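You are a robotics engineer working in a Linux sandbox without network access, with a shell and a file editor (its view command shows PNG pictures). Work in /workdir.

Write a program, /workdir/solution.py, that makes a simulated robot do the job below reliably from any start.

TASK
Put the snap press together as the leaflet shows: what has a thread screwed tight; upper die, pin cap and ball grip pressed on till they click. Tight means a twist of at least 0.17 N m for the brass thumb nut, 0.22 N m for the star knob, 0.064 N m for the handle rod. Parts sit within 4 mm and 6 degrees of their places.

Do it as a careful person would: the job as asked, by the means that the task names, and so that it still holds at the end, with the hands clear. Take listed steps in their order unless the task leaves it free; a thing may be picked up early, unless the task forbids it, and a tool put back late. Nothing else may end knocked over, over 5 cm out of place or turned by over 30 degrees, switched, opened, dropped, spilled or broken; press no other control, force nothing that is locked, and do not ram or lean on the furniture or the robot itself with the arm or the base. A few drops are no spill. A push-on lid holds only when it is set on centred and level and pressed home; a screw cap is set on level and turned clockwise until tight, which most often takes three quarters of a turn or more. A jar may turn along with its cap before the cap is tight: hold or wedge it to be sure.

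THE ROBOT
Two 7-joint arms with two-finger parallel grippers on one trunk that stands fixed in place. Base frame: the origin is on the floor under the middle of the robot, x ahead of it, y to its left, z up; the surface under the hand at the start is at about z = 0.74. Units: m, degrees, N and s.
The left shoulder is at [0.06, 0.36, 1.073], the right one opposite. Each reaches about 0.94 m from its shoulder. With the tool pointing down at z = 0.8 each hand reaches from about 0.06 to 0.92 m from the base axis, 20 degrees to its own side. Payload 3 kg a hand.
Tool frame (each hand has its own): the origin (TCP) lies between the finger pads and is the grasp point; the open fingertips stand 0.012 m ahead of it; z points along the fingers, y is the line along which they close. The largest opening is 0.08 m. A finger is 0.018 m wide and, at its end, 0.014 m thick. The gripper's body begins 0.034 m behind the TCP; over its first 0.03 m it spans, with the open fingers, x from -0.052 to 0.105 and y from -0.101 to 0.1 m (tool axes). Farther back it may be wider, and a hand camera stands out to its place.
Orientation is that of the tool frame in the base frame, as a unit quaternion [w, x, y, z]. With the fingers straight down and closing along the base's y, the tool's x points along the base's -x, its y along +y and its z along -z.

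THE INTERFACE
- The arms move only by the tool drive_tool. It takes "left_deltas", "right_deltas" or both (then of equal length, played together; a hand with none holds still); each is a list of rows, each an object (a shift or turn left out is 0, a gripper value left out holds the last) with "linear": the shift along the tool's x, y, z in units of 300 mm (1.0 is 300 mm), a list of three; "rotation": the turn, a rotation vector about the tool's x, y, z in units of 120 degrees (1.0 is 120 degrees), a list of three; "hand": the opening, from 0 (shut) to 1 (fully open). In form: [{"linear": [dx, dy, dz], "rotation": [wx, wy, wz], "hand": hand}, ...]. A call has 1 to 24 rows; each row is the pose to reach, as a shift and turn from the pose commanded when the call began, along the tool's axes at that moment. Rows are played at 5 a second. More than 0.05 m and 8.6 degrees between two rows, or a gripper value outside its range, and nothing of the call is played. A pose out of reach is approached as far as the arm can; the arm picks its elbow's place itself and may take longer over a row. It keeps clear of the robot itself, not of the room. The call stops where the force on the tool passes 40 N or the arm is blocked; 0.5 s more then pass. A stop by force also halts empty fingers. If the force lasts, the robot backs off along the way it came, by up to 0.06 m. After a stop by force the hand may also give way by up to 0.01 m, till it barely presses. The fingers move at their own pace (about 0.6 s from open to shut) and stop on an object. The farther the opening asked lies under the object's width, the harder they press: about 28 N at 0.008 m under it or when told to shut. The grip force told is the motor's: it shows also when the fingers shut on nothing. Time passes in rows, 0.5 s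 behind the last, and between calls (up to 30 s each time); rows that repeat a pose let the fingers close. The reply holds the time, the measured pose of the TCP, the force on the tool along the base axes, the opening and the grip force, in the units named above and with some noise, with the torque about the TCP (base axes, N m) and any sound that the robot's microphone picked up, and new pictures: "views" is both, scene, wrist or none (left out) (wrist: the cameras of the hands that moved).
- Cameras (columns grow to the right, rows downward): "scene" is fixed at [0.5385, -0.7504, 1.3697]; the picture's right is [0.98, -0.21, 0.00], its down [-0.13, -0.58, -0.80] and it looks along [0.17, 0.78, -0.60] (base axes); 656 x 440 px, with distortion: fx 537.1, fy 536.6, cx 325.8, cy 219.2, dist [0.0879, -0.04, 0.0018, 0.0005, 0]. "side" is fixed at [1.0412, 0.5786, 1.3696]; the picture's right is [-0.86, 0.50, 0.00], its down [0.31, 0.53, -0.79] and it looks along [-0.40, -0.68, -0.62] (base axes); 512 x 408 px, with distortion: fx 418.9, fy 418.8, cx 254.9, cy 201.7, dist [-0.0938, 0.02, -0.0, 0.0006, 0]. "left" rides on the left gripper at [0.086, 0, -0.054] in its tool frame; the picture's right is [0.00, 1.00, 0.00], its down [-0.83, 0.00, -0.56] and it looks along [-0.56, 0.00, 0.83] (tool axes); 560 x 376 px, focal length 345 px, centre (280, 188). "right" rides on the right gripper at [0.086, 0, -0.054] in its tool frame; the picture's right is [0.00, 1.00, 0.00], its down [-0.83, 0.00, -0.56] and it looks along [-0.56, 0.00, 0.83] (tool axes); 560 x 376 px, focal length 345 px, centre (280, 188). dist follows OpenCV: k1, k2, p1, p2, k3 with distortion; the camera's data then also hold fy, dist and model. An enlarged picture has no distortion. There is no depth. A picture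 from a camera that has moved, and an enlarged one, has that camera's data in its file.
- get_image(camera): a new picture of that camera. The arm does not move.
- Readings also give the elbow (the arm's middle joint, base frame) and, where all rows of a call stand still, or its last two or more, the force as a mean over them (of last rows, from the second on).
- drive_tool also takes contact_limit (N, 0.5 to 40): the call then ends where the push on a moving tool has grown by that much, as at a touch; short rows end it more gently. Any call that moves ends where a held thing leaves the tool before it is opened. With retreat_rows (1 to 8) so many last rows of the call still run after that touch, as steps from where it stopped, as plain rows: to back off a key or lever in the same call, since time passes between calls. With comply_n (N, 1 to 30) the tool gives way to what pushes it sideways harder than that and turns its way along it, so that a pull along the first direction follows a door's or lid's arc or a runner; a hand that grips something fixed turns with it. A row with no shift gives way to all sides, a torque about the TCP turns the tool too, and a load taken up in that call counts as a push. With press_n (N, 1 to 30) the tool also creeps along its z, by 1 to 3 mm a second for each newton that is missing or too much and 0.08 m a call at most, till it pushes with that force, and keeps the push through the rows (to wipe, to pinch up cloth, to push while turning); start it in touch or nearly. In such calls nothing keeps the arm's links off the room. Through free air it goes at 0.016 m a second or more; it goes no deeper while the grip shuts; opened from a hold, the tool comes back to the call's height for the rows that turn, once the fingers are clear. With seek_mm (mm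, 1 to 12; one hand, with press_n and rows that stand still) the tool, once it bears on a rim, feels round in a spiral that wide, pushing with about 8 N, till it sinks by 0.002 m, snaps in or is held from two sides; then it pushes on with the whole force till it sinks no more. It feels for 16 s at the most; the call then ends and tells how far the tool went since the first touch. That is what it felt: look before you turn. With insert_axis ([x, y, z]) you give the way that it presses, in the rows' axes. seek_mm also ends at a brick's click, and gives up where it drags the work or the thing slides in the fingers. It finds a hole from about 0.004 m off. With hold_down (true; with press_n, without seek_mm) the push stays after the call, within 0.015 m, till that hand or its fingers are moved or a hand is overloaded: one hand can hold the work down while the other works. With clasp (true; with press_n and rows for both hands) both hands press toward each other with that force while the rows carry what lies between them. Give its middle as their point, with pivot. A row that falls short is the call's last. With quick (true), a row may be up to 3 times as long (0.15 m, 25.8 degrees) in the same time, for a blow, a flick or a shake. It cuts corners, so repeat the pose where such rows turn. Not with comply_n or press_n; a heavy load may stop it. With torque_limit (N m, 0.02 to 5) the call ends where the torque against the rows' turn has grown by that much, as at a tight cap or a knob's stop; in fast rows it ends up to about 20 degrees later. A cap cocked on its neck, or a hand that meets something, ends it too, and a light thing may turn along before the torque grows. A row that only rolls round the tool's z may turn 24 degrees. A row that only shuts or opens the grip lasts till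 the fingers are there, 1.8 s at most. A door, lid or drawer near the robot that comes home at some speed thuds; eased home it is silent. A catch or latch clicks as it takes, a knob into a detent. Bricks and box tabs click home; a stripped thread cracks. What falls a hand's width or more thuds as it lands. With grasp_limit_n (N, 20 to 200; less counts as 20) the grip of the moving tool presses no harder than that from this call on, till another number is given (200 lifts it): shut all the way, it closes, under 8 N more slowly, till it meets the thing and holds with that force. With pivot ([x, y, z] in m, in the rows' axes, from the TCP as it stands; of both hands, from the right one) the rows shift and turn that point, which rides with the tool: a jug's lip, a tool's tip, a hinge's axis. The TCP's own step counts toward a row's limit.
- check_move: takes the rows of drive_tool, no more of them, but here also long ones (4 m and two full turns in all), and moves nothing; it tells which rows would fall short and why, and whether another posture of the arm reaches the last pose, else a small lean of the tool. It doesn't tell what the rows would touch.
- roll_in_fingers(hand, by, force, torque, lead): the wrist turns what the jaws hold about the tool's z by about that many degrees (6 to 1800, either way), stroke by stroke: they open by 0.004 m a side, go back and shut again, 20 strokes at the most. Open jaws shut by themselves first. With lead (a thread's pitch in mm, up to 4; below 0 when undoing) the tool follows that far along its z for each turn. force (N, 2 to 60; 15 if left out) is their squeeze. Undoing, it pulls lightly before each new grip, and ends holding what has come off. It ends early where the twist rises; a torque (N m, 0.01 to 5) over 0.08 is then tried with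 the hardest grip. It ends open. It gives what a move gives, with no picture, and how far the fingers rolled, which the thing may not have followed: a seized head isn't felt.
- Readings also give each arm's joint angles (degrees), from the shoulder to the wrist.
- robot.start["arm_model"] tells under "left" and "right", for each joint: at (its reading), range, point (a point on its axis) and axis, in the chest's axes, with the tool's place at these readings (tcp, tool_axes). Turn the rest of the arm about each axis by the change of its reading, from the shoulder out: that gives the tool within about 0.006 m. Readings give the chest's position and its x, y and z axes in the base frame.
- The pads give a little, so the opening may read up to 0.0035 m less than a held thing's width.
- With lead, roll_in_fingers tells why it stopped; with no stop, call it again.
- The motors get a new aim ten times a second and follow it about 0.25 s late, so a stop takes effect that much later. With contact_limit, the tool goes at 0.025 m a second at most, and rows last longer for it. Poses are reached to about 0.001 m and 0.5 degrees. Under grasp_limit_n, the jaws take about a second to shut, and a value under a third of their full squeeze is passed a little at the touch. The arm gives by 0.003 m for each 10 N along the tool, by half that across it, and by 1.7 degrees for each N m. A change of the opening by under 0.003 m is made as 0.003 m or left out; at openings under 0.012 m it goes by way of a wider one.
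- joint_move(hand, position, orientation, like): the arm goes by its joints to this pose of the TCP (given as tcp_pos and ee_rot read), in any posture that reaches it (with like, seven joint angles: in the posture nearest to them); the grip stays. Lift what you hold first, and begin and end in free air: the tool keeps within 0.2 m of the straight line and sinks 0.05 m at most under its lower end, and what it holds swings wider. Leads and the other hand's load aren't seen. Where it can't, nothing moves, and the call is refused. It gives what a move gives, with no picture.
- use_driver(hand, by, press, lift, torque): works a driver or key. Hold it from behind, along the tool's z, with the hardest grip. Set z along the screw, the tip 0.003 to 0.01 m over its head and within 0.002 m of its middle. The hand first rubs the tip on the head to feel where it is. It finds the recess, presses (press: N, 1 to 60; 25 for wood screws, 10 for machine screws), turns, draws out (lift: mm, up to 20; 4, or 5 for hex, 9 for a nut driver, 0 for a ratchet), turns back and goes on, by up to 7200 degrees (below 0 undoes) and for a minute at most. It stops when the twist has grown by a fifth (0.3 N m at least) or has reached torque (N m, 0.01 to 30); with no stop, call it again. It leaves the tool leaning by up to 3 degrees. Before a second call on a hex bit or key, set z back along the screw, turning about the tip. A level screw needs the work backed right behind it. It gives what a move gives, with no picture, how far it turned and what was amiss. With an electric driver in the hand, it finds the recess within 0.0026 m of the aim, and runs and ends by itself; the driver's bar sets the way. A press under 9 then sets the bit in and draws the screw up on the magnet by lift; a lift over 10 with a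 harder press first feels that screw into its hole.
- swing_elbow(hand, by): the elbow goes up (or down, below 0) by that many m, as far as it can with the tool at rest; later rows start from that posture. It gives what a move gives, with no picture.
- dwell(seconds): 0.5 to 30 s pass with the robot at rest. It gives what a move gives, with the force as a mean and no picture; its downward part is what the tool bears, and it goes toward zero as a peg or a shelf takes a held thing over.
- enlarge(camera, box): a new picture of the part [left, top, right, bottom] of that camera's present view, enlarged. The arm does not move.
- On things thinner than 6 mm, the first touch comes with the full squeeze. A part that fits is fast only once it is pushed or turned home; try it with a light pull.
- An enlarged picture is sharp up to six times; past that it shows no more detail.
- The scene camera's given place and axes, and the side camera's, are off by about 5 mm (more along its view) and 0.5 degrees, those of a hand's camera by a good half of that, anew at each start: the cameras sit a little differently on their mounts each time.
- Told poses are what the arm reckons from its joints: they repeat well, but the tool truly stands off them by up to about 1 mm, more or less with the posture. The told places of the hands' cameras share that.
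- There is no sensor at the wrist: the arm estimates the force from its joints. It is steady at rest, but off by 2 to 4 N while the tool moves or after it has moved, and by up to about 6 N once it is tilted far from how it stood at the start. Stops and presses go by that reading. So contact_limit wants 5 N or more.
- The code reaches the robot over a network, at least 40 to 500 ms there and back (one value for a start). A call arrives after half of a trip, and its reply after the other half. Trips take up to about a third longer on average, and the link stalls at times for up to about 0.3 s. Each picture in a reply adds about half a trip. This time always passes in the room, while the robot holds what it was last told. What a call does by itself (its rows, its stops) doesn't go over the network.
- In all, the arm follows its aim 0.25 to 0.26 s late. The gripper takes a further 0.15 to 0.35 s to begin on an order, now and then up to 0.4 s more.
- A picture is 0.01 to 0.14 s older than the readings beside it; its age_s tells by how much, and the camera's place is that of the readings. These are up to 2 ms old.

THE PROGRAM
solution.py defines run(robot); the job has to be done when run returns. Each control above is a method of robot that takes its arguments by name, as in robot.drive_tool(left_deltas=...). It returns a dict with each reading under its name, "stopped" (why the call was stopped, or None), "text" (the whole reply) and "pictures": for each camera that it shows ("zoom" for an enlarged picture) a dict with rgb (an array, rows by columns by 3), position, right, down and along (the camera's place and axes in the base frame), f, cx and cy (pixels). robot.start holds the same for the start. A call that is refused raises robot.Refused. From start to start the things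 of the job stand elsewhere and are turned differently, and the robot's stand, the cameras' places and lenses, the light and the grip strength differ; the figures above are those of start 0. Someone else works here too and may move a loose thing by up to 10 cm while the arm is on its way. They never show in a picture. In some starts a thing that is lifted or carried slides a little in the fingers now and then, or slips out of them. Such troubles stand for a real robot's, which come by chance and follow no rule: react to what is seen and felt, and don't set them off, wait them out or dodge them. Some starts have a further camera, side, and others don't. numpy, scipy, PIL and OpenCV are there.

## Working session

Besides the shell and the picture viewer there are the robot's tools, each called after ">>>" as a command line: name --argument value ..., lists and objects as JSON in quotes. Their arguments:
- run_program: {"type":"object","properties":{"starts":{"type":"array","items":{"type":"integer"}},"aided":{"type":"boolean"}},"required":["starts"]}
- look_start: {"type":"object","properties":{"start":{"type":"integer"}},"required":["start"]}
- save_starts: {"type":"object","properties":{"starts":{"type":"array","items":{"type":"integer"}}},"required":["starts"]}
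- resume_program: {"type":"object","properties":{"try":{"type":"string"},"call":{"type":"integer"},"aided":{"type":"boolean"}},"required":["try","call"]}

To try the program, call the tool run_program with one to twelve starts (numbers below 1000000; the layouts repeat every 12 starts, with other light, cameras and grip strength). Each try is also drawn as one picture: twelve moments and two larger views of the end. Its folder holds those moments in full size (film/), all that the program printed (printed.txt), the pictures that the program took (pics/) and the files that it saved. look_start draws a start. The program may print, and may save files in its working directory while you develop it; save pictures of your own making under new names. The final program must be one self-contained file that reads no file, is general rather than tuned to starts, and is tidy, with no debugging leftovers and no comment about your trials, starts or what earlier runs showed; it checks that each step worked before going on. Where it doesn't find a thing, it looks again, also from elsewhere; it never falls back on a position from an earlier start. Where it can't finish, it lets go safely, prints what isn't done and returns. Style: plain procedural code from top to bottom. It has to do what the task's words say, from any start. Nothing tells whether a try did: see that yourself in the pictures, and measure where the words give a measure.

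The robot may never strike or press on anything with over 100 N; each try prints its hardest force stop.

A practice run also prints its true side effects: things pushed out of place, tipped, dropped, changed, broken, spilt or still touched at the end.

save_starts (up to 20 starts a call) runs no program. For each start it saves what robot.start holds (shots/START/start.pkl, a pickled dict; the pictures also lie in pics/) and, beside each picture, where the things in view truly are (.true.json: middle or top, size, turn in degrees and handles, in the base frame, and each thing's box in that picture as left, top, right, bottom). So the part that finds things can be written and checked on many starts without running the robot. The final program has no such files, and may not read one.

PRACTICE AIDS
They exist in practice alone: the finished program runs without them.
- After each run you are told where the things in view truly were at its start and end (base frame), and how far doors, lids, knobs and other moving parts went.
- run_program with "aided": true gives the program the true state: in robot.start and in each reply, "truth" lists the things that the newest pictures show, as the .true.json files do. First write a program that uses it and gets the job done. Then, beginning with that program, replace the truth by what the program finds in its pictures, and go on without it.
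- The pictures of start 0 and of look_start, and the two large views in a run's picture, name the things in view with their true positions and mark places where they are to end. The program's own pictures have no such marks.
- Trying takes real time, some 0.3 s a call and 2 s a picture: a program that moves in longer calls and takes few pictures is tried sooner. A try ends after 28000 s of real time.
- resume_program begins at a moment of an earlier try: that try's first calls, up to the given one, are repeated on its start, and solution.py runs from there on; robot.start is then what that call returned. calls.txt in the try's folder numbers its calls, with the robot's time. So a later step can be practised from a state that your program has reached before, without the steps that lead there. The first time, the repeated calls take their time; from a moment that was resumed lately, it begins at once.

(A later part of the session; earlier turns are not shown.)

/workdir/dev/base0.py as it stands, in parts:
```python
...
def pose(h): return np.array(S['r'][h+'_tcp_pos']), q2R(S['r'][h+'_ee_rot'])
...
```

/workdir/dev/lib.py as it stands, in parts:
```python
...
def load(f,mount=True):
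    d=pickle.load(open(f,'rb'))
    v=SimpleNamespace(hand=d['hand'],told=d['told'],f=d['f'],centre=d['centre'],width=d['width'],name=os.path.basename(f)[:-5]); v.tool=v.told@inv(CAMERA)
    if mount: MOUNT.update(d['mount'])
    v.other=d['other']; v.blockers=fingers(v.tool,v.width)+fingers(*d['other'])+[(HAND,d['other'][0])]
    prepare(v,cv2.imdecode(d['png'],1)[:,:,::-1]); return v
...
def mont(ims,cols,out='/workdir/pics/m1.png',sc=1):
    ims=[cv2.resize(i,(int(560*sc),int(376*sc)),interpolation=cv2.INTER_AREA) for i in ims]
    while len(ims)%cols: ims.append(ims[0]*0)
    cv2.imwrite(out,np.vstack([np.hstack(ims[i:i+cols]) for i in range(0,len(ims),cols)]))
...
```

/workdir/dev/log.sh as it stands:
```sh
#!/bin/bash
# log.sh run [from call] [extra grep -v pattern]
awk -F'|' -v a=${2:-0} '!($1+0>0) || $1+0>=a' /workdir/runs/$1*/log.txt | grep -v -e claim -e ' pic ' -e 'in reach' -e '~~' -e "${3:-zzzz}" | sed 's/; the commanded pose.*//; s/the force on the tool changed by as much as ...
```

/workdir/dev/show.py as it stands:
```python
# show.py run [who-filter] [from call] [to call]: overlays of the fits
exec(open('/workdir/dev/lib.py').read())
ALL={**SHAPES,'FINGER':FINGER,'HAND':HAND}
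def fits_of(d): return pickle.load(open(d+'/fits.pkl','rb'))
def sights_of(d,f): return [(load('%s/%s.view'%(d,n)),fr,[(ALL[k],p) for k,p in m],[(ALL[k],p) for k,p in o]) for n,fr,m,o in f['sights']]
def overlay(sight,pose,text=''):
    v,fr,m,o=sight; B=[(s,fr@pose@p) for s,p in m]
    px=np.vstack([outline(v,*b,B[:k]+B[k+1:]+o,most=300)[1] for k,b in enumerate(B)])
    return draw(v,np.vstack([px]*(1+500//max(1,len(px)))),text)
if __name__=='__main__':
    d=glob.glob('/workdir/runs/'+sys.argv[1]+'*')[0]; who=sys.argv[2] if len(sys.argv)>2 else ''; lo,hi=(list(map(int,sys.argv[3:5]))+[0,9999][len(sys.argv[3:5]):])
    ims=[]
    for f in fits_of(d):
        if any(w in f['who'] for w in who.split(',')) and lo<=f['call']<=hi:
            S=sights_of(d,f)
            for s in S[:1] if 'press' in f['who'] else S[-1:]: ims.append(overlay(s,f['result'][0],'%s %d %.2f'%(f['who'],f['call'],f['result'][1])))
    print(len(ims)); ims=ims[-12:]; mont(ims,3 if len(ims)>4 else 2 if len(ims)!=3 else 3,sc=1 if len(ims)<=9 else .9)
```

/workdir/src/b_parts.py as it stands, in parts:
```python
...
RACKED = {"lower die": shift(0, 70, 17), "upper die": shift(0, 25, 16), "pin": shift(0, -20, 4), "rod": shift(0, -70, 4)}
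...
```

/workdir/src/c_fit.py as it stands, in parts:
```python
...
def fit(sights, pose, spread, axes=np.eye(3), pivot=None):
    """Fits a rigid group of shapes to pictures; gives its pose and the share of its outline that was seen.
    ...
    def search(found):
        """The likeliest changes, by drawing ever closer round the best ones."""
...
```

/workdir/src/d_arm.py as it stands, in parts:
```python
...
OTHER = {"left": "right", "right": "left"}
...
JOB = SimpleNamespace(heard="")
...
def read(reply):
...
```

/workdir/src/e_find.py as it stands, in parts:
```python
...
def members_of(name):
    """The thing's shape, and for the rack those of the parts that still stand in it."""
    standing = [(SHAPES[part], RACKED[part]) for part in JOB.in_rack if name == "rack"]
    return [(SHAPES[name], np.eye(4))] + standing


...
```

>>> run_program --starts '[110,111,112,113]' --aided true

```text
start 110: the program ran to its end; ended at 672 s after 428 calls; force stops 0; side effects: sp fence on the floor; sp collar on the floor; sp ram on the floor; sp lever on the floor; sp head was dropped, not set down; sp handle was dropped, not set down; picture: runs/027_start110/film.png
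truly, at the start (base frame, m): press base middle [0.742, 0.014, 0.818], turned -75.0 degrees; die holder middle [0.717, -0.163, 0.75], turned -62.0 degrees; cupped lower die middle [0.861, -0.202, 0.767], turned -111.0 degrees; cloth fence middle [0.568, -0.131, 0.745], turned -84.0 degrees; square spacer middle [0.805, 0.157, 0.757], turned -120.0 degrees; press head middle [0.636, 0.172, 0.787], turned -74.0 degrees; clamp collar middle [0.91, 0.154, 0.744], turned -123.0 degrees; return spring middle [0.821, 0.271, 0.752], turned -113.0 degrees; press ram middle [0.874, 0.28, 0.78], turned -57.0 degrees; lever block middle [0.6, 0.265, 0.758], turned -99.0 degrees; pivot pin middle [0.829, -0.286, 0.772], turned -111.0 degrees; brass thumb nut middle [0.635, -0.164, 0.747], turned -70.0 degrees; brass thumb nut middle [0.634, -0.215, 0.747], turned -104.0 degrees; star knob middle [0.836, 0.218, 0.75], turned -71.0 degrees; brass upper die middle [0.845, -0.244, 0.769], turned -111.0 degrees; pin cap middle [0.699, -0.337, 0.747], turned -57.0 degrees
truly, at the end (base frame, m): press base middle [0.742, 0.014, 0.818], turned -75.0 degrees; die holder middle [0.717, -0.162, 0.75], turned -62.0 degrees; cupped lower die middle [0.861, -0.201, 0.767], turned -110.0 degrees; cloth fence middle [0.438, 0.11, 0.005], turned 175.0 degrees; square spacer middle [0.805, 0.157, 0.757], turned -120.0 degrees; press head middle [0.534, -0.061, 0.758], turned -52.0 degrees; clamp collar middle [0.367, -0.018, 0.004], turned 73.0 degrees; return spring middle [0.821, 0.271, 0.752], turned -113.0 degrees; press ram middle [0.38, -0.167, 0.011], turned -130.0 degrees; lever block middle [0.115, 0.857, 0.008], turned 151.0 degrees; pivot pin middle [0.829, -0.285, 0.772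], turned -111.0 degrees; brass thumb nut middle [0.635, -0.164, 0.747], turned -71.0 degrees; brass thumb nut middle [0.634, -0.215, 0.747], turned -104.0 degrees; star knob middle [0.836, 0.218, 0.75], turned -61.0 degrees; brass upper die middle [0.845, -0.243, 0.769], turned -111.0 degrees; pin cap middle [0.698, -0.337, 0.747], turned -59.0 degrees

start 111: the program ran to its end; ended at 648 s after 429 calls; force stops 0; side effects: sp collar on the floor; sp upper die on the floor; picture: runs/027_start111/film.png
truly, at the start (base frame, m): press base middle [0.742, 0.099, 0.818], turned -91.0 degrees; die holder middle [0.867, -0.023, 0.75], turned -98.0 degrees; cupped lower die middle [0.805, -0.115, 0.767], turned -76.0 degrees; cloth fence middle [0.594, -0.087, 0.745], turned -96.0 degrees; square spacer middle [0.923, 0.209, 0.757], turned -76.0 degrees; press head middle [0.668, 0.244, 0.787], turned -88.0 degrees; clamp collar middle [0.93, 0.336, 0.744], turned -62.0 degrees; return spring middle [0.804, 0.308, 0.752], turned -122.0 degrees; press ram middle [0.685, 0.348, 0.78], turned -88.0 degrees; lever block middle [0.62, 0.348, 0.758], turned -99.0 degrees; pivot pin middle [0.827, -0.202, 0.772], turned -76.0 degrees; brass thumb nut middle [0.776, -0.022, 0.747], turned -91.0 degrees; brass thumb nut middle [0.717, -0.18, 0.747], turned -98.0 degrees; star knob middle [0.767, 0.413, 0.75], turned -122.0 degrees; brass upper die middle [0.816, -0.159, 0.769], turned -76.0 degrees; pin cap middle [0.548, -0.114, 0.747], turned -88.0 degrees
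truly, at the end (base frame, m): press base middle [0.742, 0.099, 0.818], turned -91.0 degrees; die holder middle [0.866, -0.024, 0.75], turned -98.0 degrees; cupped lower die middle [0.805, -0.115, 0.767], turned -76.0 degrees; cloth fence middle [0.588, -0.09, 0.745], turned -92.0 degrees; square spacer middle [0.564, -0.007, 0.754], turned -104.0 degrees; press head middle [0.645, -0.068, 0.765], turned 147.0 degrees; clamp collar middle [0.306, -0.06, 0.004], turned -49.0 degrees; return spring middle [0.532, 0.148, 0.752], turned -64.0 degrees; press ram middle [0.63, 0.082, 0.761], turned -48.0 degrees; lever block middle [0.619, 0.348, 0.758], turned -99.0 degrees; pivot pin middle [0.634, -0.032, 0.746], turned -153.0 degrees; brass thumb nut middle [0.777, -0.022, 0.747], turned -91.0 degrees; brass thumb nut middle [0.717, -0.18, 0.747], turned -98.0 degrees; star knob middle [0.022, -0.191, 0.056], turned 39.0 degrees; brass upper die middle [0.39, 0.246, 0.007], turned -41.0 degrees; pin cap middle [0.548, -0.114, 0.747], turned -88.0 degrees

start 112: the program ran to its end; ended at 564 s after 411 calls; force stops 0; side effects: sp spring on the floor; sp ram on the floor; picture: runs/027_start112/film.png
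truly, at the start (base frame, m): press base middle [0.73, -0.012, 0.818], turned -78.0 degrees; die holder middle [0.749, -0.168, 0.75], turned -61.0 degrees; cupped lower die middle [0.83, -0.189, 0.767], turned -92.0 degrees; cloth fence middle [0.581, -0.272, 0.745], turned -94.0 degrees; square spacer middle [0.872, 0.101, 0.757], turned -79.0 degrees; press head middle [0.644, 0.165, 0.787], turned -68.0 degrees; clamp collar middle [0.88, 0.175, 0.744], turned -107.0 degrees; return spring middle [0.811, 0.183, 0.752], turned -109.0 degrees; press ram middle [0.688, 0.323, 0.78], turned -117.0 degrees; lever block middle [0.651, 0.246, 0.758], turned -112.0 degrees; pivot pin middle [0.827, -0.279, 0.772], turned -92.0 degrees; brass thumb nut middle [0.565, -0.067, 0.747], turned -99.0 degrees; brass thumb nut middle [0.646, -0.151, 0.747], turned -125.0 degrees; star knob middle [0.879, 0.278, 0.75], turned -95.0 degrees; brass upper die middle [0.828, -0.234, 0.769], turned -92.0 degrees; pin cap middle [0.702, -0.289, 0.747], turned -90.0 degrees
truly, at the end (base frame, m): press base middle [0.73, -0.012, 0.818], turned -78.0 degrees; die holder middle [0.749, -0.168, 0.75], turned -66.0 degrees; cupped lower die middle [0.83, -0.188, 0.767], turned -89.0 degrees; cloth fence middle [0.537, -0.068, 0.745], turned -81.0 degrees; square spacer middle [0.872, 0.101, 0.757], turned -79.0 degrees; press head middle [0.644, 0.165, 0.787], turned -69.0 degrees; clamp collar middle [0.88, 0.174, 0.744], turned -111.0 degrees; return spring middle [0.099, 0.236, 0.012], turned -149.0 degrees; press ram middle [0.395, -0.012, 0.011], turned -71.0 degrees; lever block middle [0.651, 0.247, 0.758], turned -112.0 degrees; pivot pin middle [0.827, -0.279, 0.772],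 turned -92.0 degrees; brass thumb nut middle [0.562, -0.071, 0.747], turned -171.0 degrees; brass thumb nut middle [0.645, -0.151, 0.747], turned -136.0 degrees; star knob middle [0.197, 0.014, 0.056], turned -92.0 degrees; brass upper die middle [0.828, -0.234, 0.769], turned -88.0 degrees; pin cap middle [0.702, -0.289, 0.747], turned -89.0 degrees

start 113: the program ran to its end; ended at 738 s after 478 calls; force stops 0; side effects: sp fence on the floor; picture: runs/027_start113/film.png
truly, at the start (base frame, m): press base middle [0.747, -0.004, 0.818], turned -91.0 degrees; die holder middle [0.718, -0.148, 0.75], turned -92.0 degrees; cupped lower die middle [0.827, -0.133, 0.767], turned -81.0 degrees; cloth fence middle [0.59, -0.116, 0.745], turned -107.0 degrees; square spacer middle [0.889, 0.169, 0.757], turned -108.0 degrees; press head middle [0.726, 0.156, 0.787], turned -105.0 degrees; clamp collar middle [0.861, 0.245, 0.744], turned -93.0 degrees; return spring middle [0.839, 0.184, 0.752], turned -72.0 degrees; press ram middle [0.697, 0.343, 0.78], turned -93.0 degrees; lever block middle [0.678, 0.273, 0.758], turned -106.0 degrees; pivot pin middle [0.841, -0.222, 0.772], turned -81.0 degrees; brass thumb nut middle [0.653, -0.128, 0.747], turned -85.0 degrees; brass thumb nut middle [0.729, -0.283, 0.747], turned -80.0 degrees; star knob middle [0.91, 0.322, 0.75], turned -103.0 degrees; brass upper die middle [0.834, -0.177, 0.769], turned -81.0 degrees; pin cap middle [0.645, -0.246, 0.747], turned -73.0 degrees
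truly, at the end (base frame, m): press base middle [0.747, -0.004, 0.818], turned -91.0 degrees; die holder middle [0.593, -0.002, 0.75], turned -158.0 degrees; cupped lower die middle [0.827, -0.133, 0.767], turned -81.0 degrees; cloth fence middle [0.341, 0.078, 0.005], turned -15.0 degrees; square spacer middle [0.889, 0.17, 0.757], turned -108.0 degrees; press head middle [0.725, 0.157, 0.787], turned -105.0 degrees; clamp collar middle [0.861, 0.246, 0.744], turned -93.0 degrees; return spring middle [0.84, 0.184, 0.752], turned -73.0 degrees; press ram middle [0.696, 0.343, 0.78], turned -94.0 degrees; lever block middle [0.678, 0.273, 0.758], turned -106.0 degrees; pivot pin middle [0.841, -0.221, 0.772], turned -81.0 degrees; brass thumb nut middle [0.653, -0.128, 0.747], turned -85.0 degrees; brass thumb nut middle [0.73, -0.285, 0.747], turned -91.0 degrees; star knob middle [0.911, 0.322, 0.75], turned -103.0 degrees; brass upper die middle [0.834, -0.178, 0.769], turned -81.0 degrees; pin cap middle [0.645, -0.246, 0.747], turned -74.0 degrees
```

```bash
cd /workdir; for s in 110 111 112 113; do echo == $s; grep -e TROUBLE -e MISSING -e NOGRIP -e '  >' -e 'does not show' -e 'fall short' -e again runs/027_start$s/log.txt | cut -c1-170; done
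```

```text
== 110
18|48   > drive_tool {} heard: thud | stopped in row 10 (left hand): the held thing left the tool; the commanded pose is now the measured one
18|48 TROUBLE lever the left arm did not get where it was sent
19|50   > drive_tool {} heard: thud
29|60 travel again [-2.21  0.58 -1.28]
53|97 travel again [-1.33  0.19 -0.67]
62|109 TROUBLE ball the ball is not where it was
78|128 TROUBLE rod the left hand has no clear way
82|132   > drive_tool {} heard: thud
227|359 travel again [-0.19  1.08 -0.68]
249|396 the knob does not show in the hand
267|430 the knob does not show in the hand
313|506 TROUBLE ram the right hand has no clear way
314|507   > drive_tool {} heard: thud
315|508   > drive_tool {} heard: thud, thud
331|535 TROUBLE collar the right hand has no clear way
332|537   > drive_tool {} heard: thud
391|624 check left hand would fall short: row 15 (row 15: the arm would meet the other arm; short by 0.028 m and 0.0 degrees; no clear posture reaches the last pose from 
391|624 TROUBLE fence the left arm cannot follow its way
392|626   > drive_tool {} heard: thud
422|666 check right hand would fall short: row 5, 6, 7, 8, 9, 10, 11 (row 5: the arm is stretched; short by 0.006 m and 3.0 degrees; no clear posture reaches the last pos
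422|666 TROUBLE head the right arm cannot follow its way
426|671   > drive_tool {} heard: thud, thud, thud, thud
== 111
72|135 TROUBLE ball the ball is not where it was
133|224 check right hand would fall short: row 12 (row 12: the arm is stretched; short by 0.009 m and 4.0 degrees; another posture of the arm reaches the last pose)
133|224 TROUBLE pin the right arm cannot follow its way
137|227   > drive_tool {} heard: thud
195|312 check right hand would fall short: row 12 (row 12: the arm is stretched; short by 0.008 m and 4.0 degrees; another posture of the arm reaches the last pose)
195|312 TROUBLE upper die the right arm cannot follow its way
199|316   > drive_tool {} heard: thud
272|430 the knob does not show in the hand
280|443 check left hand would fall short: row 7, 8, 9, 10 (row 7: joint 1, 7 at its end (1 is at the shoulder); short by 0.001 m and 3.0 degrees; another posture of the a
280|443 TROUBLE knob the left arm cannot follow its way
281|445   > drive_tool {} heard: thud
282|446   > drive_tool {} heard: thud, thud
305|475 check left hand would fall short: row 7, 8, 9, 10 (row 7: joint 1, 7 at its end (1 is at the shoulder); short by 0.001 m and 3.0 degrees; another posture of the a
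305|475 TROUBLE spring the left arm cannot follow its way
306|476   > drive_tool {} heard: thud
330|508 check left hand would fall short: row 7, 8, 9, 10 (row 7: joint 1, 7 at its end (1 is at the shoulder); short by 0.001 m and 4.0 degrees; another posture of the a
330|508 TROUBLE ram the left arm cannot follow its way
331|510   > drive_tool {} heard: thud
348|532 TROUBLE collar the right hand has no clear way
349|533   > drive_tool {} heard: thud, thud
367|562 travel again [ 1.22 -1.11  0.07]
367|562 TROUBLE spacer the right hand has no clear way
368|563   > drive_tool {} heard: thud
423|644 check left hand would fall short: row 7, 8, 9, 10 (row 7: joint 1, 7 at its end (1 is at the shoulder); short by 0.001 m and 4.0 degrees; another posture of the a
423|644 TROUBLE head the left arm cannot follow its way
424|646   > drive_tool {} heard: thud, thud
== 112
108|176 TROUBLE rod the left hand has no clear way
112|180   > drive_tool {} heard: thud
201|305 the upper die does not show in the hand
217|325 travel again [ 0.42 -0.97  0.53]
244|364   > drive_tool {} stopped in row 5 (right hand): the held thing left the tool; the commanded pose is now the measured one
245|364 the first nut does not show in the hand
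251|375 travel again [ 0.52 -0.79  1.37]
264|394 travel again [-1.5  0.  -0.7]
265|394 the first nut does not show in the hand
271|404 travel again [-1.28  0.03 -0.67]
288|426 check left hand would fall short: row 7, 8, 9, 10 (row 7: joint 1, 7 at its end (1 is at the shoulder); short by 0.001 m and 3.0 degrees; another posture of the a
288|426 TROUBLE knob the left arm cannot follow its way
289|428   > drive_tool {} heard: thud, thud
312|455 check left hand would fall short: row 7, 8, 9, 10 (row 7: joint 1, 7 at its end (1 is at the shoulder); short by 0.001 m and 3.0 degrees; another posture of the a
312|455 TROUBLE spring the left arm cannot follow its way
313|457   > drive_tool {} heard: thud
337|484 check left hand would fall short: row 7, 8, 9, 10 (row 7: joint 1, 7 at its end (1 is at the shoulder); short by 0.001 m and 3.0 degrees; another posture of the a
337|484 TROUBLE ram the left arm cannot follow its way
338|486   > drive_tool {} heard: thud
339|486   > drive_tool {} heard: thud
341|487   > drive_tool {} heard: thud
352|502   > drive_tool {} stopped in row 5 (left hand): the held thing left the tool; the commanded pose is now the measured one
353|502 the collar does not show in the hand
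362|515 check left hand would fall short: row 7, 8, 9, 10 (row 7: joint 1, 7 at its end (1 is at the shoulder); short by 0.001 m and 3.0 degrees; another posture of the a
362|515 TROUBLE collar the left arm cannot follow its way
371|523 check left hand would fall short: row 7, 8, 9 (row 7: joint 1 at its end (1 is at the shoulder); short by 0.042 m and 4.0 degrees; another posture of the arm reac
371|523 TROUBLE spacer the left arm cannot follow its way
396|552 check right hand would fall short: row 8, 9, 10 (row 8: joint 1, 7 at its end (1 is at the shoulder); short by 0.002 m and 15.0 degrees; another posture of the ar
396|552 TROUBLE fence the right arm cannot follow its way
400|555   > drive_tool {} heard: thud, thud
401|556   > drive_tool {} heard: thud
405|560 check right hand would fall short: row 5, 6, 7, 8, 9, 10, 11 (row 5: joint 1 at its end (1 is at the shoulder); short by 0.024 m and 2.0 degrees; another posture 
405|560 TROUBLE head the right arm cannot follow its way
== 113
237|388 TROUBLE holder the left hand has no clear way
241|391   > drive_tool {} heard: thud
443|689 check right hand would fall short: row 8, 9, 10 (row 8: joint 1, 7 at its end (1 is at the shoulder); short by 0.003 m and 15.0 degrees; another posture of the ar
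443|689 TROUBLE fence the right arm cannot follow its way
447|692   > drive_tool {} heard: thud
448|693   > drive_tool {} heard: thud
```

```bash
cd /workdir; dev/log.sh 027_start110 8 | head -14; ls runs/027_start110/film runs/027_start110/pics | head -24 | tr '\n' ' '; sed -n 14,20p runs/027_start110/calls.txt; dev/log.sh 027_start112 240 | head -9; dev/log.sh 027_start112 348 | head -9; grep 'travel left' runs/027_start112/log.txt | sed 's/\[.*\]//' | awk 'NR%3==0' | cut -c1-100
```

```text
8|35 travel right [-0.39 -0.12  0.32] (-6.40 -19.10 -5.60 142.10 -2.20 57.10 -10.50)
10|39 travel left [-0.75 -0.53  0.12] (9.60 24.30 0.30 133.60 0.20 15.20 0.20)
11|39 take lever 0.78 [599.54 265.53 739.56   0.     0.    -9.33] [ 0.25 -0.21 -0.44  0.    0.    0.05]
12|40 close_in 30 [-1.09 -0.22 -0.43] [-0.21  0.23 -0.1 ] [ 0.4 -0.4  1.5]
13|42 close_in 0 [-1.09 -0.32 -0.23] [-0.21  0.23 -0.1 ] [1.4 0.1 2.9]
14|43 gripped 15.80 16 [1.1 0.6 3. ]
15|45 lifted 15.80 [ 1.2  1.5 -2.5]
16|45 grip 0.87 [-0.42  0.13 -0.41 -0.07 -0.48  0.04]
18|48   > drive_tool {} heard: thud | stopped in row 10 (left hand): the held thing left the tool
18|48 travel left [  0.75 205.47  -0.96] (12.20 -0.20 4.30 124.30 -1.20 50.60 9.80)
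18|48 TROUBLE lever the left arm did not get where it was sent
19|50   > drive_tool {} heard: thud
26|56 travel left [-1.05 -0.83 -0.26] (-1.20 -19.60 -10.50 142.50 -4.10 56.70 -8.80)
28|59 travel right [-2.31  0.58 -1.38] (0.00 37.50 2.10 106.70 -2.20 36.10 -41.30)
runs/027_start110/film: 00_0s.png 01_45s.png 02_76s.png 03_101s.png 04_128s.png 05_167s.png 06_222s.png 07_276s.png 08_344s.png 09_430s.png 10_561s.png 11_672s.png  runs/027_start110/pics: 000_left.json 000_left.png 000_right.json 000_right.png 000_scene.json 000_scene.png 000_side.json 000_side.png 002_left.json 14 43.0 s drive_tool
15 44.7 s drive_tool
16 44.9 s enlarge
17 45.3 s check_move
18 47.8 s drive_tool
19 49.5 s drive_tool
20 50.4 s drive_tool
240|359 take first nut 0.52 [ 646.22 -151.15  739.     -0.      0.     -0.  ] [ 0.68  0.13 -1.   -0.    0.   -0.  ]
241|360 close_in 30 [-0.5  -0.52  0.33] [ 0.06 -0.1  -0.1 ] [-0.7  0.6  1.5]
242|362 close_in 0 [-0.2  -0.32  0.03] [ 0.06 -0.1  -0.1 ] [-0.3  0.4  2.2]
243|363 gripped 24.10 24.70 [-0.8  0.9  1.9]
244|364   > drive_tool {} stopped in row 5 (right hand): the held thing left the tool
244|364 lifted 0.00 [-0.2  1.6  0.8]
245|364 grip 0.30 [ 0.89 -0.05  1.38 -0.03 -2.43 -0.  ]
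245|364 the first nut does not show in the hand
247|367 travel right [-0.08  0.23  0.43] (63.10 19.70 -32.50 99.50 11.60 64.00 26.80)
348|496 take collar 0.80 [879.76 174.65 739.95  -0.    -0.     0.  ] [ 0.4   0.39 -0.05 -0.   -0.    0.  ]
349|497 close_in 30 [-0.28  0.19  0.54] [-0.13 -0.06 -0.07] [-1.3 -0.9 -0.5]
350|499 close_in 0 [-0.08  0.19  0.34] [-0.06  0.03 -0.18] [-1.3 -0.8 -0.5]
351|500 gripped 31.80 33 [-1.3 -0.7 -0.1]
352|502   > drive_tool {} stopped in row 5 (left hand): the held thing left the tool
352|502 lifted 0.00 [-1.5 -1.5 -0.9]
353|502 grip 0.21 [ 2.84 -0.07  2.4   0.04 -0.87 -0.02]
353|502 the collar does not show in the hand
355|505 travel left [-0.98  0.51 -0.93] (154.30 -46.60 -100.80 96.70 -47.20 77.50 61.90)
26|60 travel left  (34.90 17.30 -0.90 99.40 0.20 63.20 118.70)
51|97 travel left  (24.90 18.70 -23.00 124.30 96.80 93.50 -51.30)
98|164 travel left  (18.20 -21.40 -29.00 141.70 -12.30 57.90 -2.40)
157|243 travel left  (45.20 24.20 -45.40 124.30 102.30 101.70 -50.40)
206|314 travel left  (97.10 44.80 -117.20 139.20 41.50 70.80 -44.90)
250|374 travel left  (137.10 -26.40 -129.60 124.10 81.10 72.00 -50.90)
298|438 travel left  (164.30 -76.90 -121.90 57.60 -60.30 72.10 -26.60)
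330|475 travel left  (154.50 -47.10 -100.50 96.20 -47.50 78.20 61.80)
379|530 travel left  (70.20 -63.60 -66.80 136.90 -55.60 85.30 31.10)
```

```bash
cd /workdir; for s in 110 111 112 113; do echo == $s; grep -e ' take ' -e ' grip ' runs/027_start$s/log.txt | python3 -c "
import sys,re
out=''
for l in sys.stdin:
    m=re.search(r'take (.*?) ([\d.]+) \[.*\] \[(.*)\]',l)
    if m: v=list(map(float,m[3].split())); out+='\n%-6s %s d(%.1f %.1f)'%(m[1][:6],m[2],v[0],v[1])
    m=re.search(r'grip ([\d.]+) \[(.*)\]',l)
    if m: v=list(map(float,m[2].split())); out+=' | %s x%.1f z%.1f r%.1f'%(m[1],v[0],v[2],v[4])
print(out)"; done
```

```text
== 110

lever  0.78 d(0.2 -0.2) | 0.87 x-0.4 z-0.4 r-0.5
cap    0.75 d(0.1 0.8) | 0.81 x-0.8 z0.4 r-0.7 | 0.86 x-0.8 z1.7 r-0.7
ball   0.14 d(1.4 4.2)
rod    0.74 d(-0.1 0.8) | 0.88 x0.1 z-0.3 r-0.0
pin    0.84 d(-0.5 0.6) | 0.73 x-0.7 z0.4 r-0.3 | 0.74 x-0.5 z0.1 r-0.3
lower  0.82 d(0.4 0.8) | 0.71 x-0.9 z0.2 r2.4 | 0.72 x-1.0 z-0.2 r2.3
upper  0.80 d(0.1 0.8) | 0.79 x0.1 z0.1 r-0.2 | 0.78 x0.1 z-0.1 r-0.2
holder 0.75 d(-0.1 0.2) | 0.76 x-0.2 z-0.4 r0.1 | 0.75 x-0.2 z-0.3 r0.2
first  0.56 d(-0.1 0.7) | 0.54 x-1.0 z0.7 r-0.4 | 0.52 x-1.4 z0.8 r-0.4
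knob   0.70 d(0.8 -0.4) | 0.24 x0.7 z-0.6 r-3.3 | 0.22 x1.0 z-0.3 r-3.1
spring 0.49 d(-0.5 -0.1) | 0.53 x0.6 z-0.4 r0.0 | 0.42 x-0.7 z0.9 r-0.6
ram    0.75 d(1.0 0.2) | 0.89 x-0.2 z0.1 r0.0
collar 0.70 d(1.1 -0.4) | 0.80 x0.0 z0.3 r-0.1
spacer 0.87 d(1.0 -0.1) | 0.89 x-0.3 z0.3 r0.5 | 0.90 x-0.1 z0.0 r0.3
fence  0.76 d(1.6 -0.1) | 0.78 x-0.5 z0.4 r2.0
head   0.76 d(1.2 -0.1) | 0.77 x0.1 z0.1 r0.3
== 111

lever  0.74 d(0.7 0.1) | 0.83 x-0.2 z-0.7 r0.3 | 0.87 x-0.4 z-0.4 r0.2
cap    0.69 d(-0.3 0.5) | 0.82 x-0.7 z-0.1 r-0.9 | 0.83 x-0.8 z0.2 r-0.8
ball   0.06 d(3.7 -8.8)
rod    0.71 d(-0.0 1.3) | 0.92 x0.4 z-0.3 r-0.3 | 0.91 x0.5 z-0.5 r-0.3
pin    0.82 d(-0.5 0.8) | 0.79 x0.2 z0.6 r-0.9
lower  0.78 d(-1.0 0.3) | 0.72 x-0.7 z0.9 r-0.3 | 0.72 x-1.4 z0.9 r-0.2
upper  0.72 d(-0.8 0.6) | 0.80 x-0.2 z0.1 r-0.4
holder 0.69 d(-0.8 0.3) | 0.62 x-0.4 z0.4 r0.3 | 0.62 x-0.3 z0.2 r0.3
first  0.53 d(-0.9 0.9) | 0.57 x-0.7 z0.7 r-0.6 | 0.57 x-0.5 z0.9 r-0.6
knob   0.74 d(0.9 0.2) | 0.25 x0.9 z-0.6 r-3.7
spring 0.45 d(0.8 1.8) | 0.44 x-0.1 z-2.1 r-1.1
ram    0.77 d(0.7 0.4) | 0.84 x-0.5 z0.6 r0.2
collar 0.86 d(1.9 0.5) | 0.85 x0.0 z-0.2 r0.1
spacer 0.82 d(1.2 0.6) | 0.87 x0.1 z-0.1 r-0.0
fence  0.88 d(-0.3 -1.1) | 0.82 x0.8 z-0.2 r-1.1 | 0.82 x0.3 z0.1 r-0.2
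head   0.74 d(0.9 0.1) | 0.76 x-0.8 z0.7 r0.3
== 112

lever  0.76 d(-0.7 1.1) | 0.77 x-0.6 z0.1 r0.1 | 0.75 x-0.6 z0.1 r0.2
cap    0.74 d(0.8 -0.1) | 0.83 x-1.3 z1.4 r-0.3 | 0.86 x-1.6 z0.9 r-0.3
ball   0.93 d(0.9 -0.6) | 0.84 x-1.0 z0.4 r0.1 | 0.86 x-1.3 z0.3 r-0.3
rod    0.66 d(0.3 -0.3) | 0.88 x-0.6 z0.2 r0.0
pin    0.78 d(0.4 -0.3) | 0.84 x-1.1 z0.9 r-0.4 | 0.83 x-0.8 z0.7 r-0.4
lower  0.74 d(0.3 -0.4) | 0.76 x-1.4 z1.2 r0.1 | 0.77 x-1.3 z4.5 r-1.1
upper  0.70 d(0.5 -0.4) | 0.82 x-0.7 z1.0 r-0.2 | 0.13 x0.9 z2.0 r-1.3
holder 0.69 d(1.2 -0.3) | 0.72 x-0.4 z0.5 r0.3 | 0.72 x-0.2 z1.0 r0.3
first  0.52 d(0.7 0.1) | 0.30 x0.9 z1.4 r-2.4 | 0.22 x0.3 z0.6 r-2.3
knob   0.74 d(0.3 0.3) | 0.74 x-0.1 z-0.0 r-0.4
spring 0.45 d(-1.0 2.1) | 0.49 x-0.9 z-1.5 r-0.5
ram    0.76 d(0.0 0.7) | 0.80 x-0.2 z0.4 r-0.0
collar 0.80 d(0.4 0.4) | 0.21 x2.8 z2.4 r-0.9
fence  0.93 d(1.8 -0.5) | 0.85 x-0.4 z-0.2 r0.1
== 113

lever  0.80 d(1.0 -0.5) | 0.80 x0.3 z-0.5 r-1.2 | 0.79 x0.0 z-0.4 r-1.1
cap    0.75 d(1.9 0.6) | 0.77 x-1.1 z0.2 r-0.2 | 0.80 x-1.1 z0.1 r-0.3
ball   0.91 d(1.4 0.1) | 0.89 x-0.7 z0.8 r0.4 | 0.92 x-0.8 z0.6 r0.5
rod    0.75 d(1.9 0.7) | 0.88 x-0.1 z0.0 r0.2 | 0.86 x-0.2 z0.0 r0.1
pin    0.83 d(1.8 0.2) | 0.82 x-0.6 z0.4 r-0.2 | 0.82 x-0.7 z0.6 r-0.0
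lower  0.83 d(2.0 0.5) | 0.73 x-0.8 z0.7 r0.0 | 0.74 x-1.3 z0.4 r2.7
upper  0.77 d(1.7 0.3) | 0.83 x-0.4 z0.3 r0.1 | 0.81 x-0.4 z-0.1 r0.2
holder 0.70 d(2.1 0.3) | 0.70 x0.1 z0.2 r0.6
first  0.51 d(1.7 0.5) | 0.49 x-1.1 z0.2 r-0.2 | 0.52 x-1.1 z0.7 r-0.3
knob   0.70 d(2.8 -0.3) | 0.57 x0.5 z-1.6 r0.2 | 0.48 x2.5 z2.9 r1.2
spring 0.47 d(-0.4 0.7) | 0.40 x-1.9 z-0.7 r-0.5 | 0.44 x-1.6 z-1.1 r-1.5
ram    0.74 d(-0.1 -0.1) | 0.82 x-0.1 z0.1 r-0.1 | 0.81 x-0.2 z0.3 r-0.0
collar 0.77 d(1.9 -0.5) | 0.90 x0.4 z-0.2 r-0.1 | 0.90 x0.3 z-0.4 r-0.1
spacer 0.93 d(2.4 -0.2) | 0.94 x-0.5 z0.4 r0.2 | 0.93 x-0.3 z-0.1 r0.2
fence  0.94 d(1.9 -0.3) | 0.84 x-0.1 z-0.0 r-0.3
head   0.82 d(1.1 -0.5) | 0.76 x0.6 z0.3 r0.0 | 0.76 x0.7 z0.1 r0.0
```

```bash
cd /workdir
grep 'claim ball' runs/027_start11[01]/log.txt; grep -B1 'take ball' runs/027_start11[01]/log.txt | grep pic; cat > /tmp/t.py <<'EOF'
__name__='x'
exec(open('/workdir/dev/show.py').read())
ims=[]
for s in 110,111:
    d='/workdir/runs/027_start%d'%s
    for f in fits_of(d):
        if f['who']=='take' and f['sights'][0][2][0][0]=='ball':
            S=sights_of(d,f); ims.append(overlay(S[0],f['pose']))
            for p in 'p004','p006':
                v=load(d+'/%s.view'%p); ims.append(overlay((v,)+S[0][1:],f['pose']))
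mont(ims,3)
EOF
python3 /tmp/t.py
```

```text
runs/027_start110/log.txt:6|5 claim ball 0.60 [ 693.98 -218.05] 0 False
runs/027_start110/log.txt:6|5 claim ball 0.59 [ 693.98 -218.04] 0 True
runs/027_start110/log.txt:6|5 claim ball 0.59 [ 693.99 -218.04] 0 True
runs/027_start110/log.txt:6|5 claim ball 0.59 [ 693.99 -218.04] 0 True
runs/027_start110/log.txt:6|5 claim ball 0.59 [ 693.99 -218.04] 0 True
runs/027_start111/log.txt:6|5 claim ball 0.54 [709.7  -32.07] 0 False
runs/027_start111/log.txt:6|5 claim ball 0.54 [709.7  -32.07] 0 True
runs/027_start111/log.txt:6|5 claim ball 0.54 [709.7  -32.08] 0 True
runs/027_start111/log.txt:6|5 claim ball 0.54 [709.7  -32.07] 0 True
runs/027_start110/log.txt-62|109 pic p018 right
runs/027_start111/log.txt-72|135 pic p021 left
```

View /workdir/pics/m1.png

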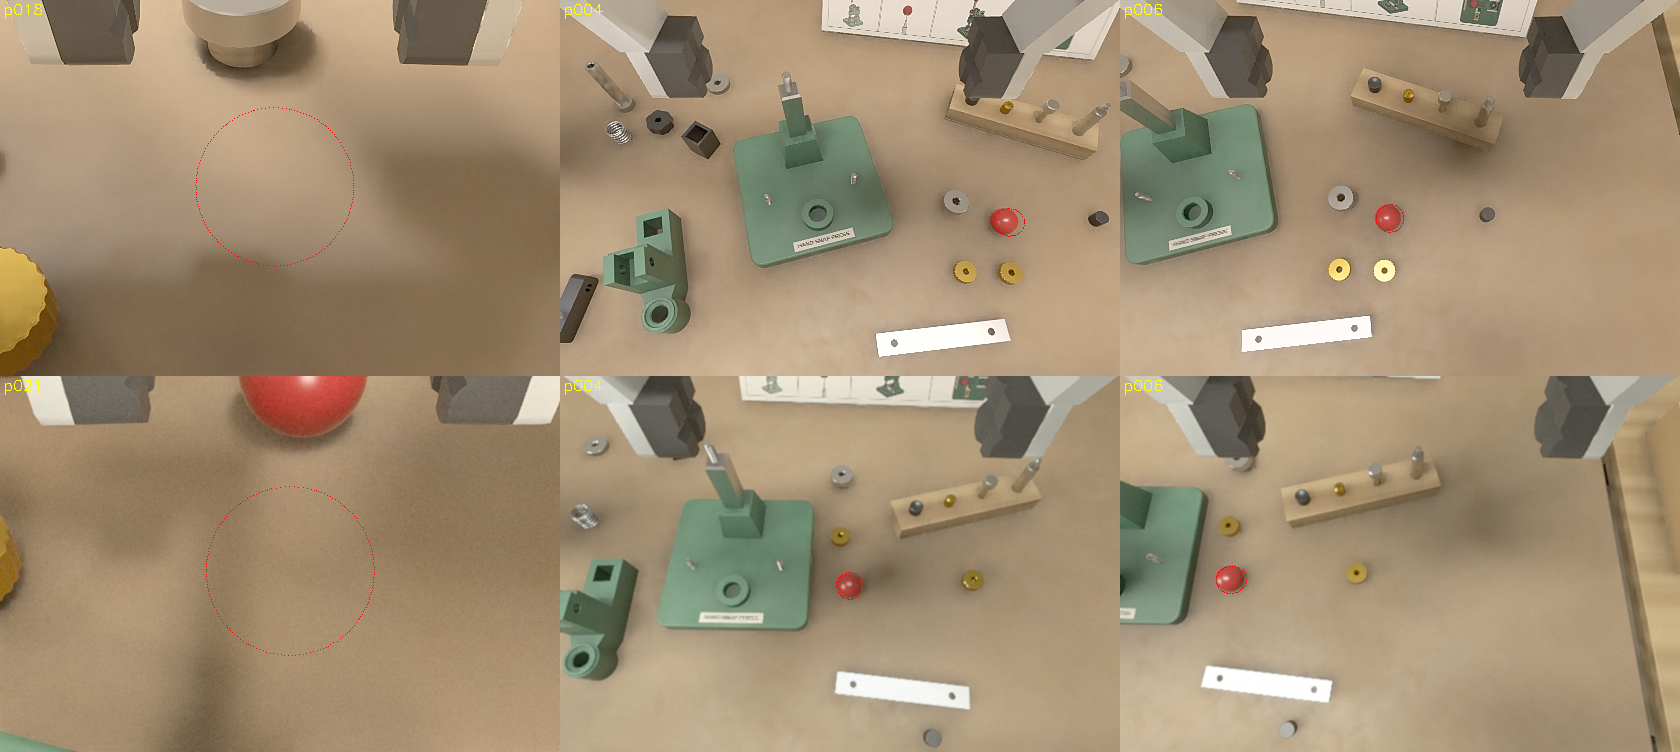

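```bash
cd /workdir; cat > dev/ball.py <<'EOF'
import cv2,glob,numpy as np,sys
for d in sorted(sum([glob.glob('/workdir/runs/'+a+'*') for a in sys.argv[1:]],[])):
    out=[]
    for f in sorted(glob.glob(d+'/film/*.png')):
        im=cv2.imread(f).astype(float); m=(im[...,2]>2.6*im[...,1]+10)&(im[...,2]>2.6*im[...,0]+10)
        n,l,st,c=cv2.connectedComponentsWithStats(m.astype(np.uint8))
        out.append(f.split('_')[-1][:-4]+(':%.0f,%.0f'%tuple(c[1+st[1:,4].argmax()]) if n>1 else ':-'))
    print(d[-12:],' '.join(out))
EOF
python3 dev/ball.py 012 015 016 021 027
```

```text
s/012_start0 0s:307,315 0s:307,315 0s:307,315 7s:307,315 7s:307,315 7s:307,315 7s:307,315 7s:307,315 7s:307,315 9s:307,315 9s:307,315 9s:307,315
/012_start13 0s:380,167 0s:380,167 0s:380,167 5s:380,168 5s:380,168 5s:380,168 5s:380,168 5s:380,168 5s:380,168 10s:275,135 10s:275,135 10s:275,135
/012_start26 0s:328,185 0s:328,185 7s:328,185 7s:328,185 7s:328,185 7s:328,185 13s:328,185 13s:328,185 13s:328,185 13s:328,185 14s:328,185 14s:328,185
/012_start39 0s:306,262 0s:306,262 0s:306,262 7s:478,325 7s:478,325 7s:478,325 7s:478,325 7s:478,325 7s:478,325 9s:478,325 9s:478,325 9s:478,325
/012_start54 0s:370,298 0s:370,298 6s:370,298 6s:370,298 6s:370,298 6s:370,298 13s:370,298 13s:370,298 13s:370,298 13s:370,298 13s:370,298 13s:370,298
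/012_start69 0s:395,265 0s:395,265 0s:395,265 6s:395,265 6s:395,265 6s:395,265 6s:395,265 6s:395,265 6s:395,265 8s:395,265 8s:395,265 8s:395,265
s/015_start0 0s:307,315 31s:307,315 36s:307,315 47s:307,315 53s:307,315 59s:307,315 64s:307,315 70s:307,315 75s:307,315 87s:307,315 95s:307,315 99s:307,315
/015_start13 0s:380,167 5s:380,168 36s:380,168 36s:380,168 42s:272,150 48s:272,150 54s:276,136 59s:276,136 67s:276,136 67s:276,136 82s:276,136 82s:273,150
s/016_start0 0s:307,315 38s:307,315 43s:307,315 54s:307,315 65s:307,315 73s:307,315 83s:307,315 92s:307,315 102s:307,315 119s:307,315 125s:307,315 132s:307,315
021_start102 0s:369,291 6s:369,291 6s:369,291 37s:369,291 43s:369,291 49s:369,291 49s:369,291 55s:369,291 61s:369,291 67s:369,291 67s:369,291 72s:369,291
021_start103 0s:394,295 6s:394,295 6s:394,295 37s:394,295 43s:394,295 43s:394,295 49s:394,295 49s:394,295 55s:394,295 61s:394,295 61s:394,295 66s:394,295
/021_start96 0s:309,305 43s:309,305 66s:309,305 85s:309,305 107s:309,305 127s:309,305 160s:309,305 198s:309,305 250s:309,305 294s:309,305 367s:309,305 426s:309,304
/021_start97 0s:373,302 61s:373,302 83s:373,302 123s:373,302 156s:373,302 220s:373,302 276s:373,302 387s:373,302 485s:373,302 685s:373,302 806s:373,302 901s:373,302
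027_start110 0s:336,160 45s:336,160 76s:336,160 101s:336,160 128s:358,151 167s:208,157 222s:358,151 276s:358,151 344s:358,151 430s:358,150 561s:208,158 672s:207,157
027_start111 0s:309,231 46s:309,231 80s:309,231 109s:309,231 146s:302,252 184s:107,20 219s:302,252 275s:301,253 346s:302,252 434s:302,252 537s:302,252 648s:302,252
027_start112 0s:210,175 53s:210,175 75s:210,175 104s:210,175 133s:315,88 167s:210,175 199s:210,175 249s:210,175 309s:210,176 391s:210,175 458s:210,175 564s:210,175
027_start113 0s:312,306 47s:312,306 84s:312,306 109s:318,306 140s:312,306 176s:182,113 239s:312,307 299s:311,306 372s:311,307 461s:311,307 600s:311,307 738s:311,306
```

```bash
cd /workdir; cat > /tmp/t.py <<'EOF'
__name__='x'
exec(open('/workdir/dev/show.py').read())
ims=[]
d='/workdir/runs/027_start113'
S=pickle.load(open(d+'/session.pkl','rb'))
for n,ks in dict(lever=(0,1,3),cap=(2,),ball=(2,),rod=(2,),pin=(3,),**{'lower die':(3,),'upper die':(3,),'first nut':(2,3)},knob=(2,),spring=(3,),ram=(3,),collar=(2,),spacer=(2,),head=(0,1)).items():
    L=[s for s in S if s[0]==n]
    for k in ks:
        if k<len(L):
            _,p,pose,g=L[k]; v=load(d+'/%s.view'%p); sg=(v,np.eye(4),members_of(n),[])
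            T,seen=fit([sg],pose@g,[1.5,1.5,1.5,.5,.5,.5 if n!='knob' else 15]); im=overlay(sg,T,'%s %.2f'%(n,seen)); ims.append(im)
mont(ims[:9],3); mont(ims[9:],3,out='/workdir/pics/m2.png')
EOF
cat >> dev/lib.py <<'EOF'
JOB.in_rack=list(RACKED); JOB.table=740.
EOF
python3 /tmp/t.py
```

```text
(no output)
```

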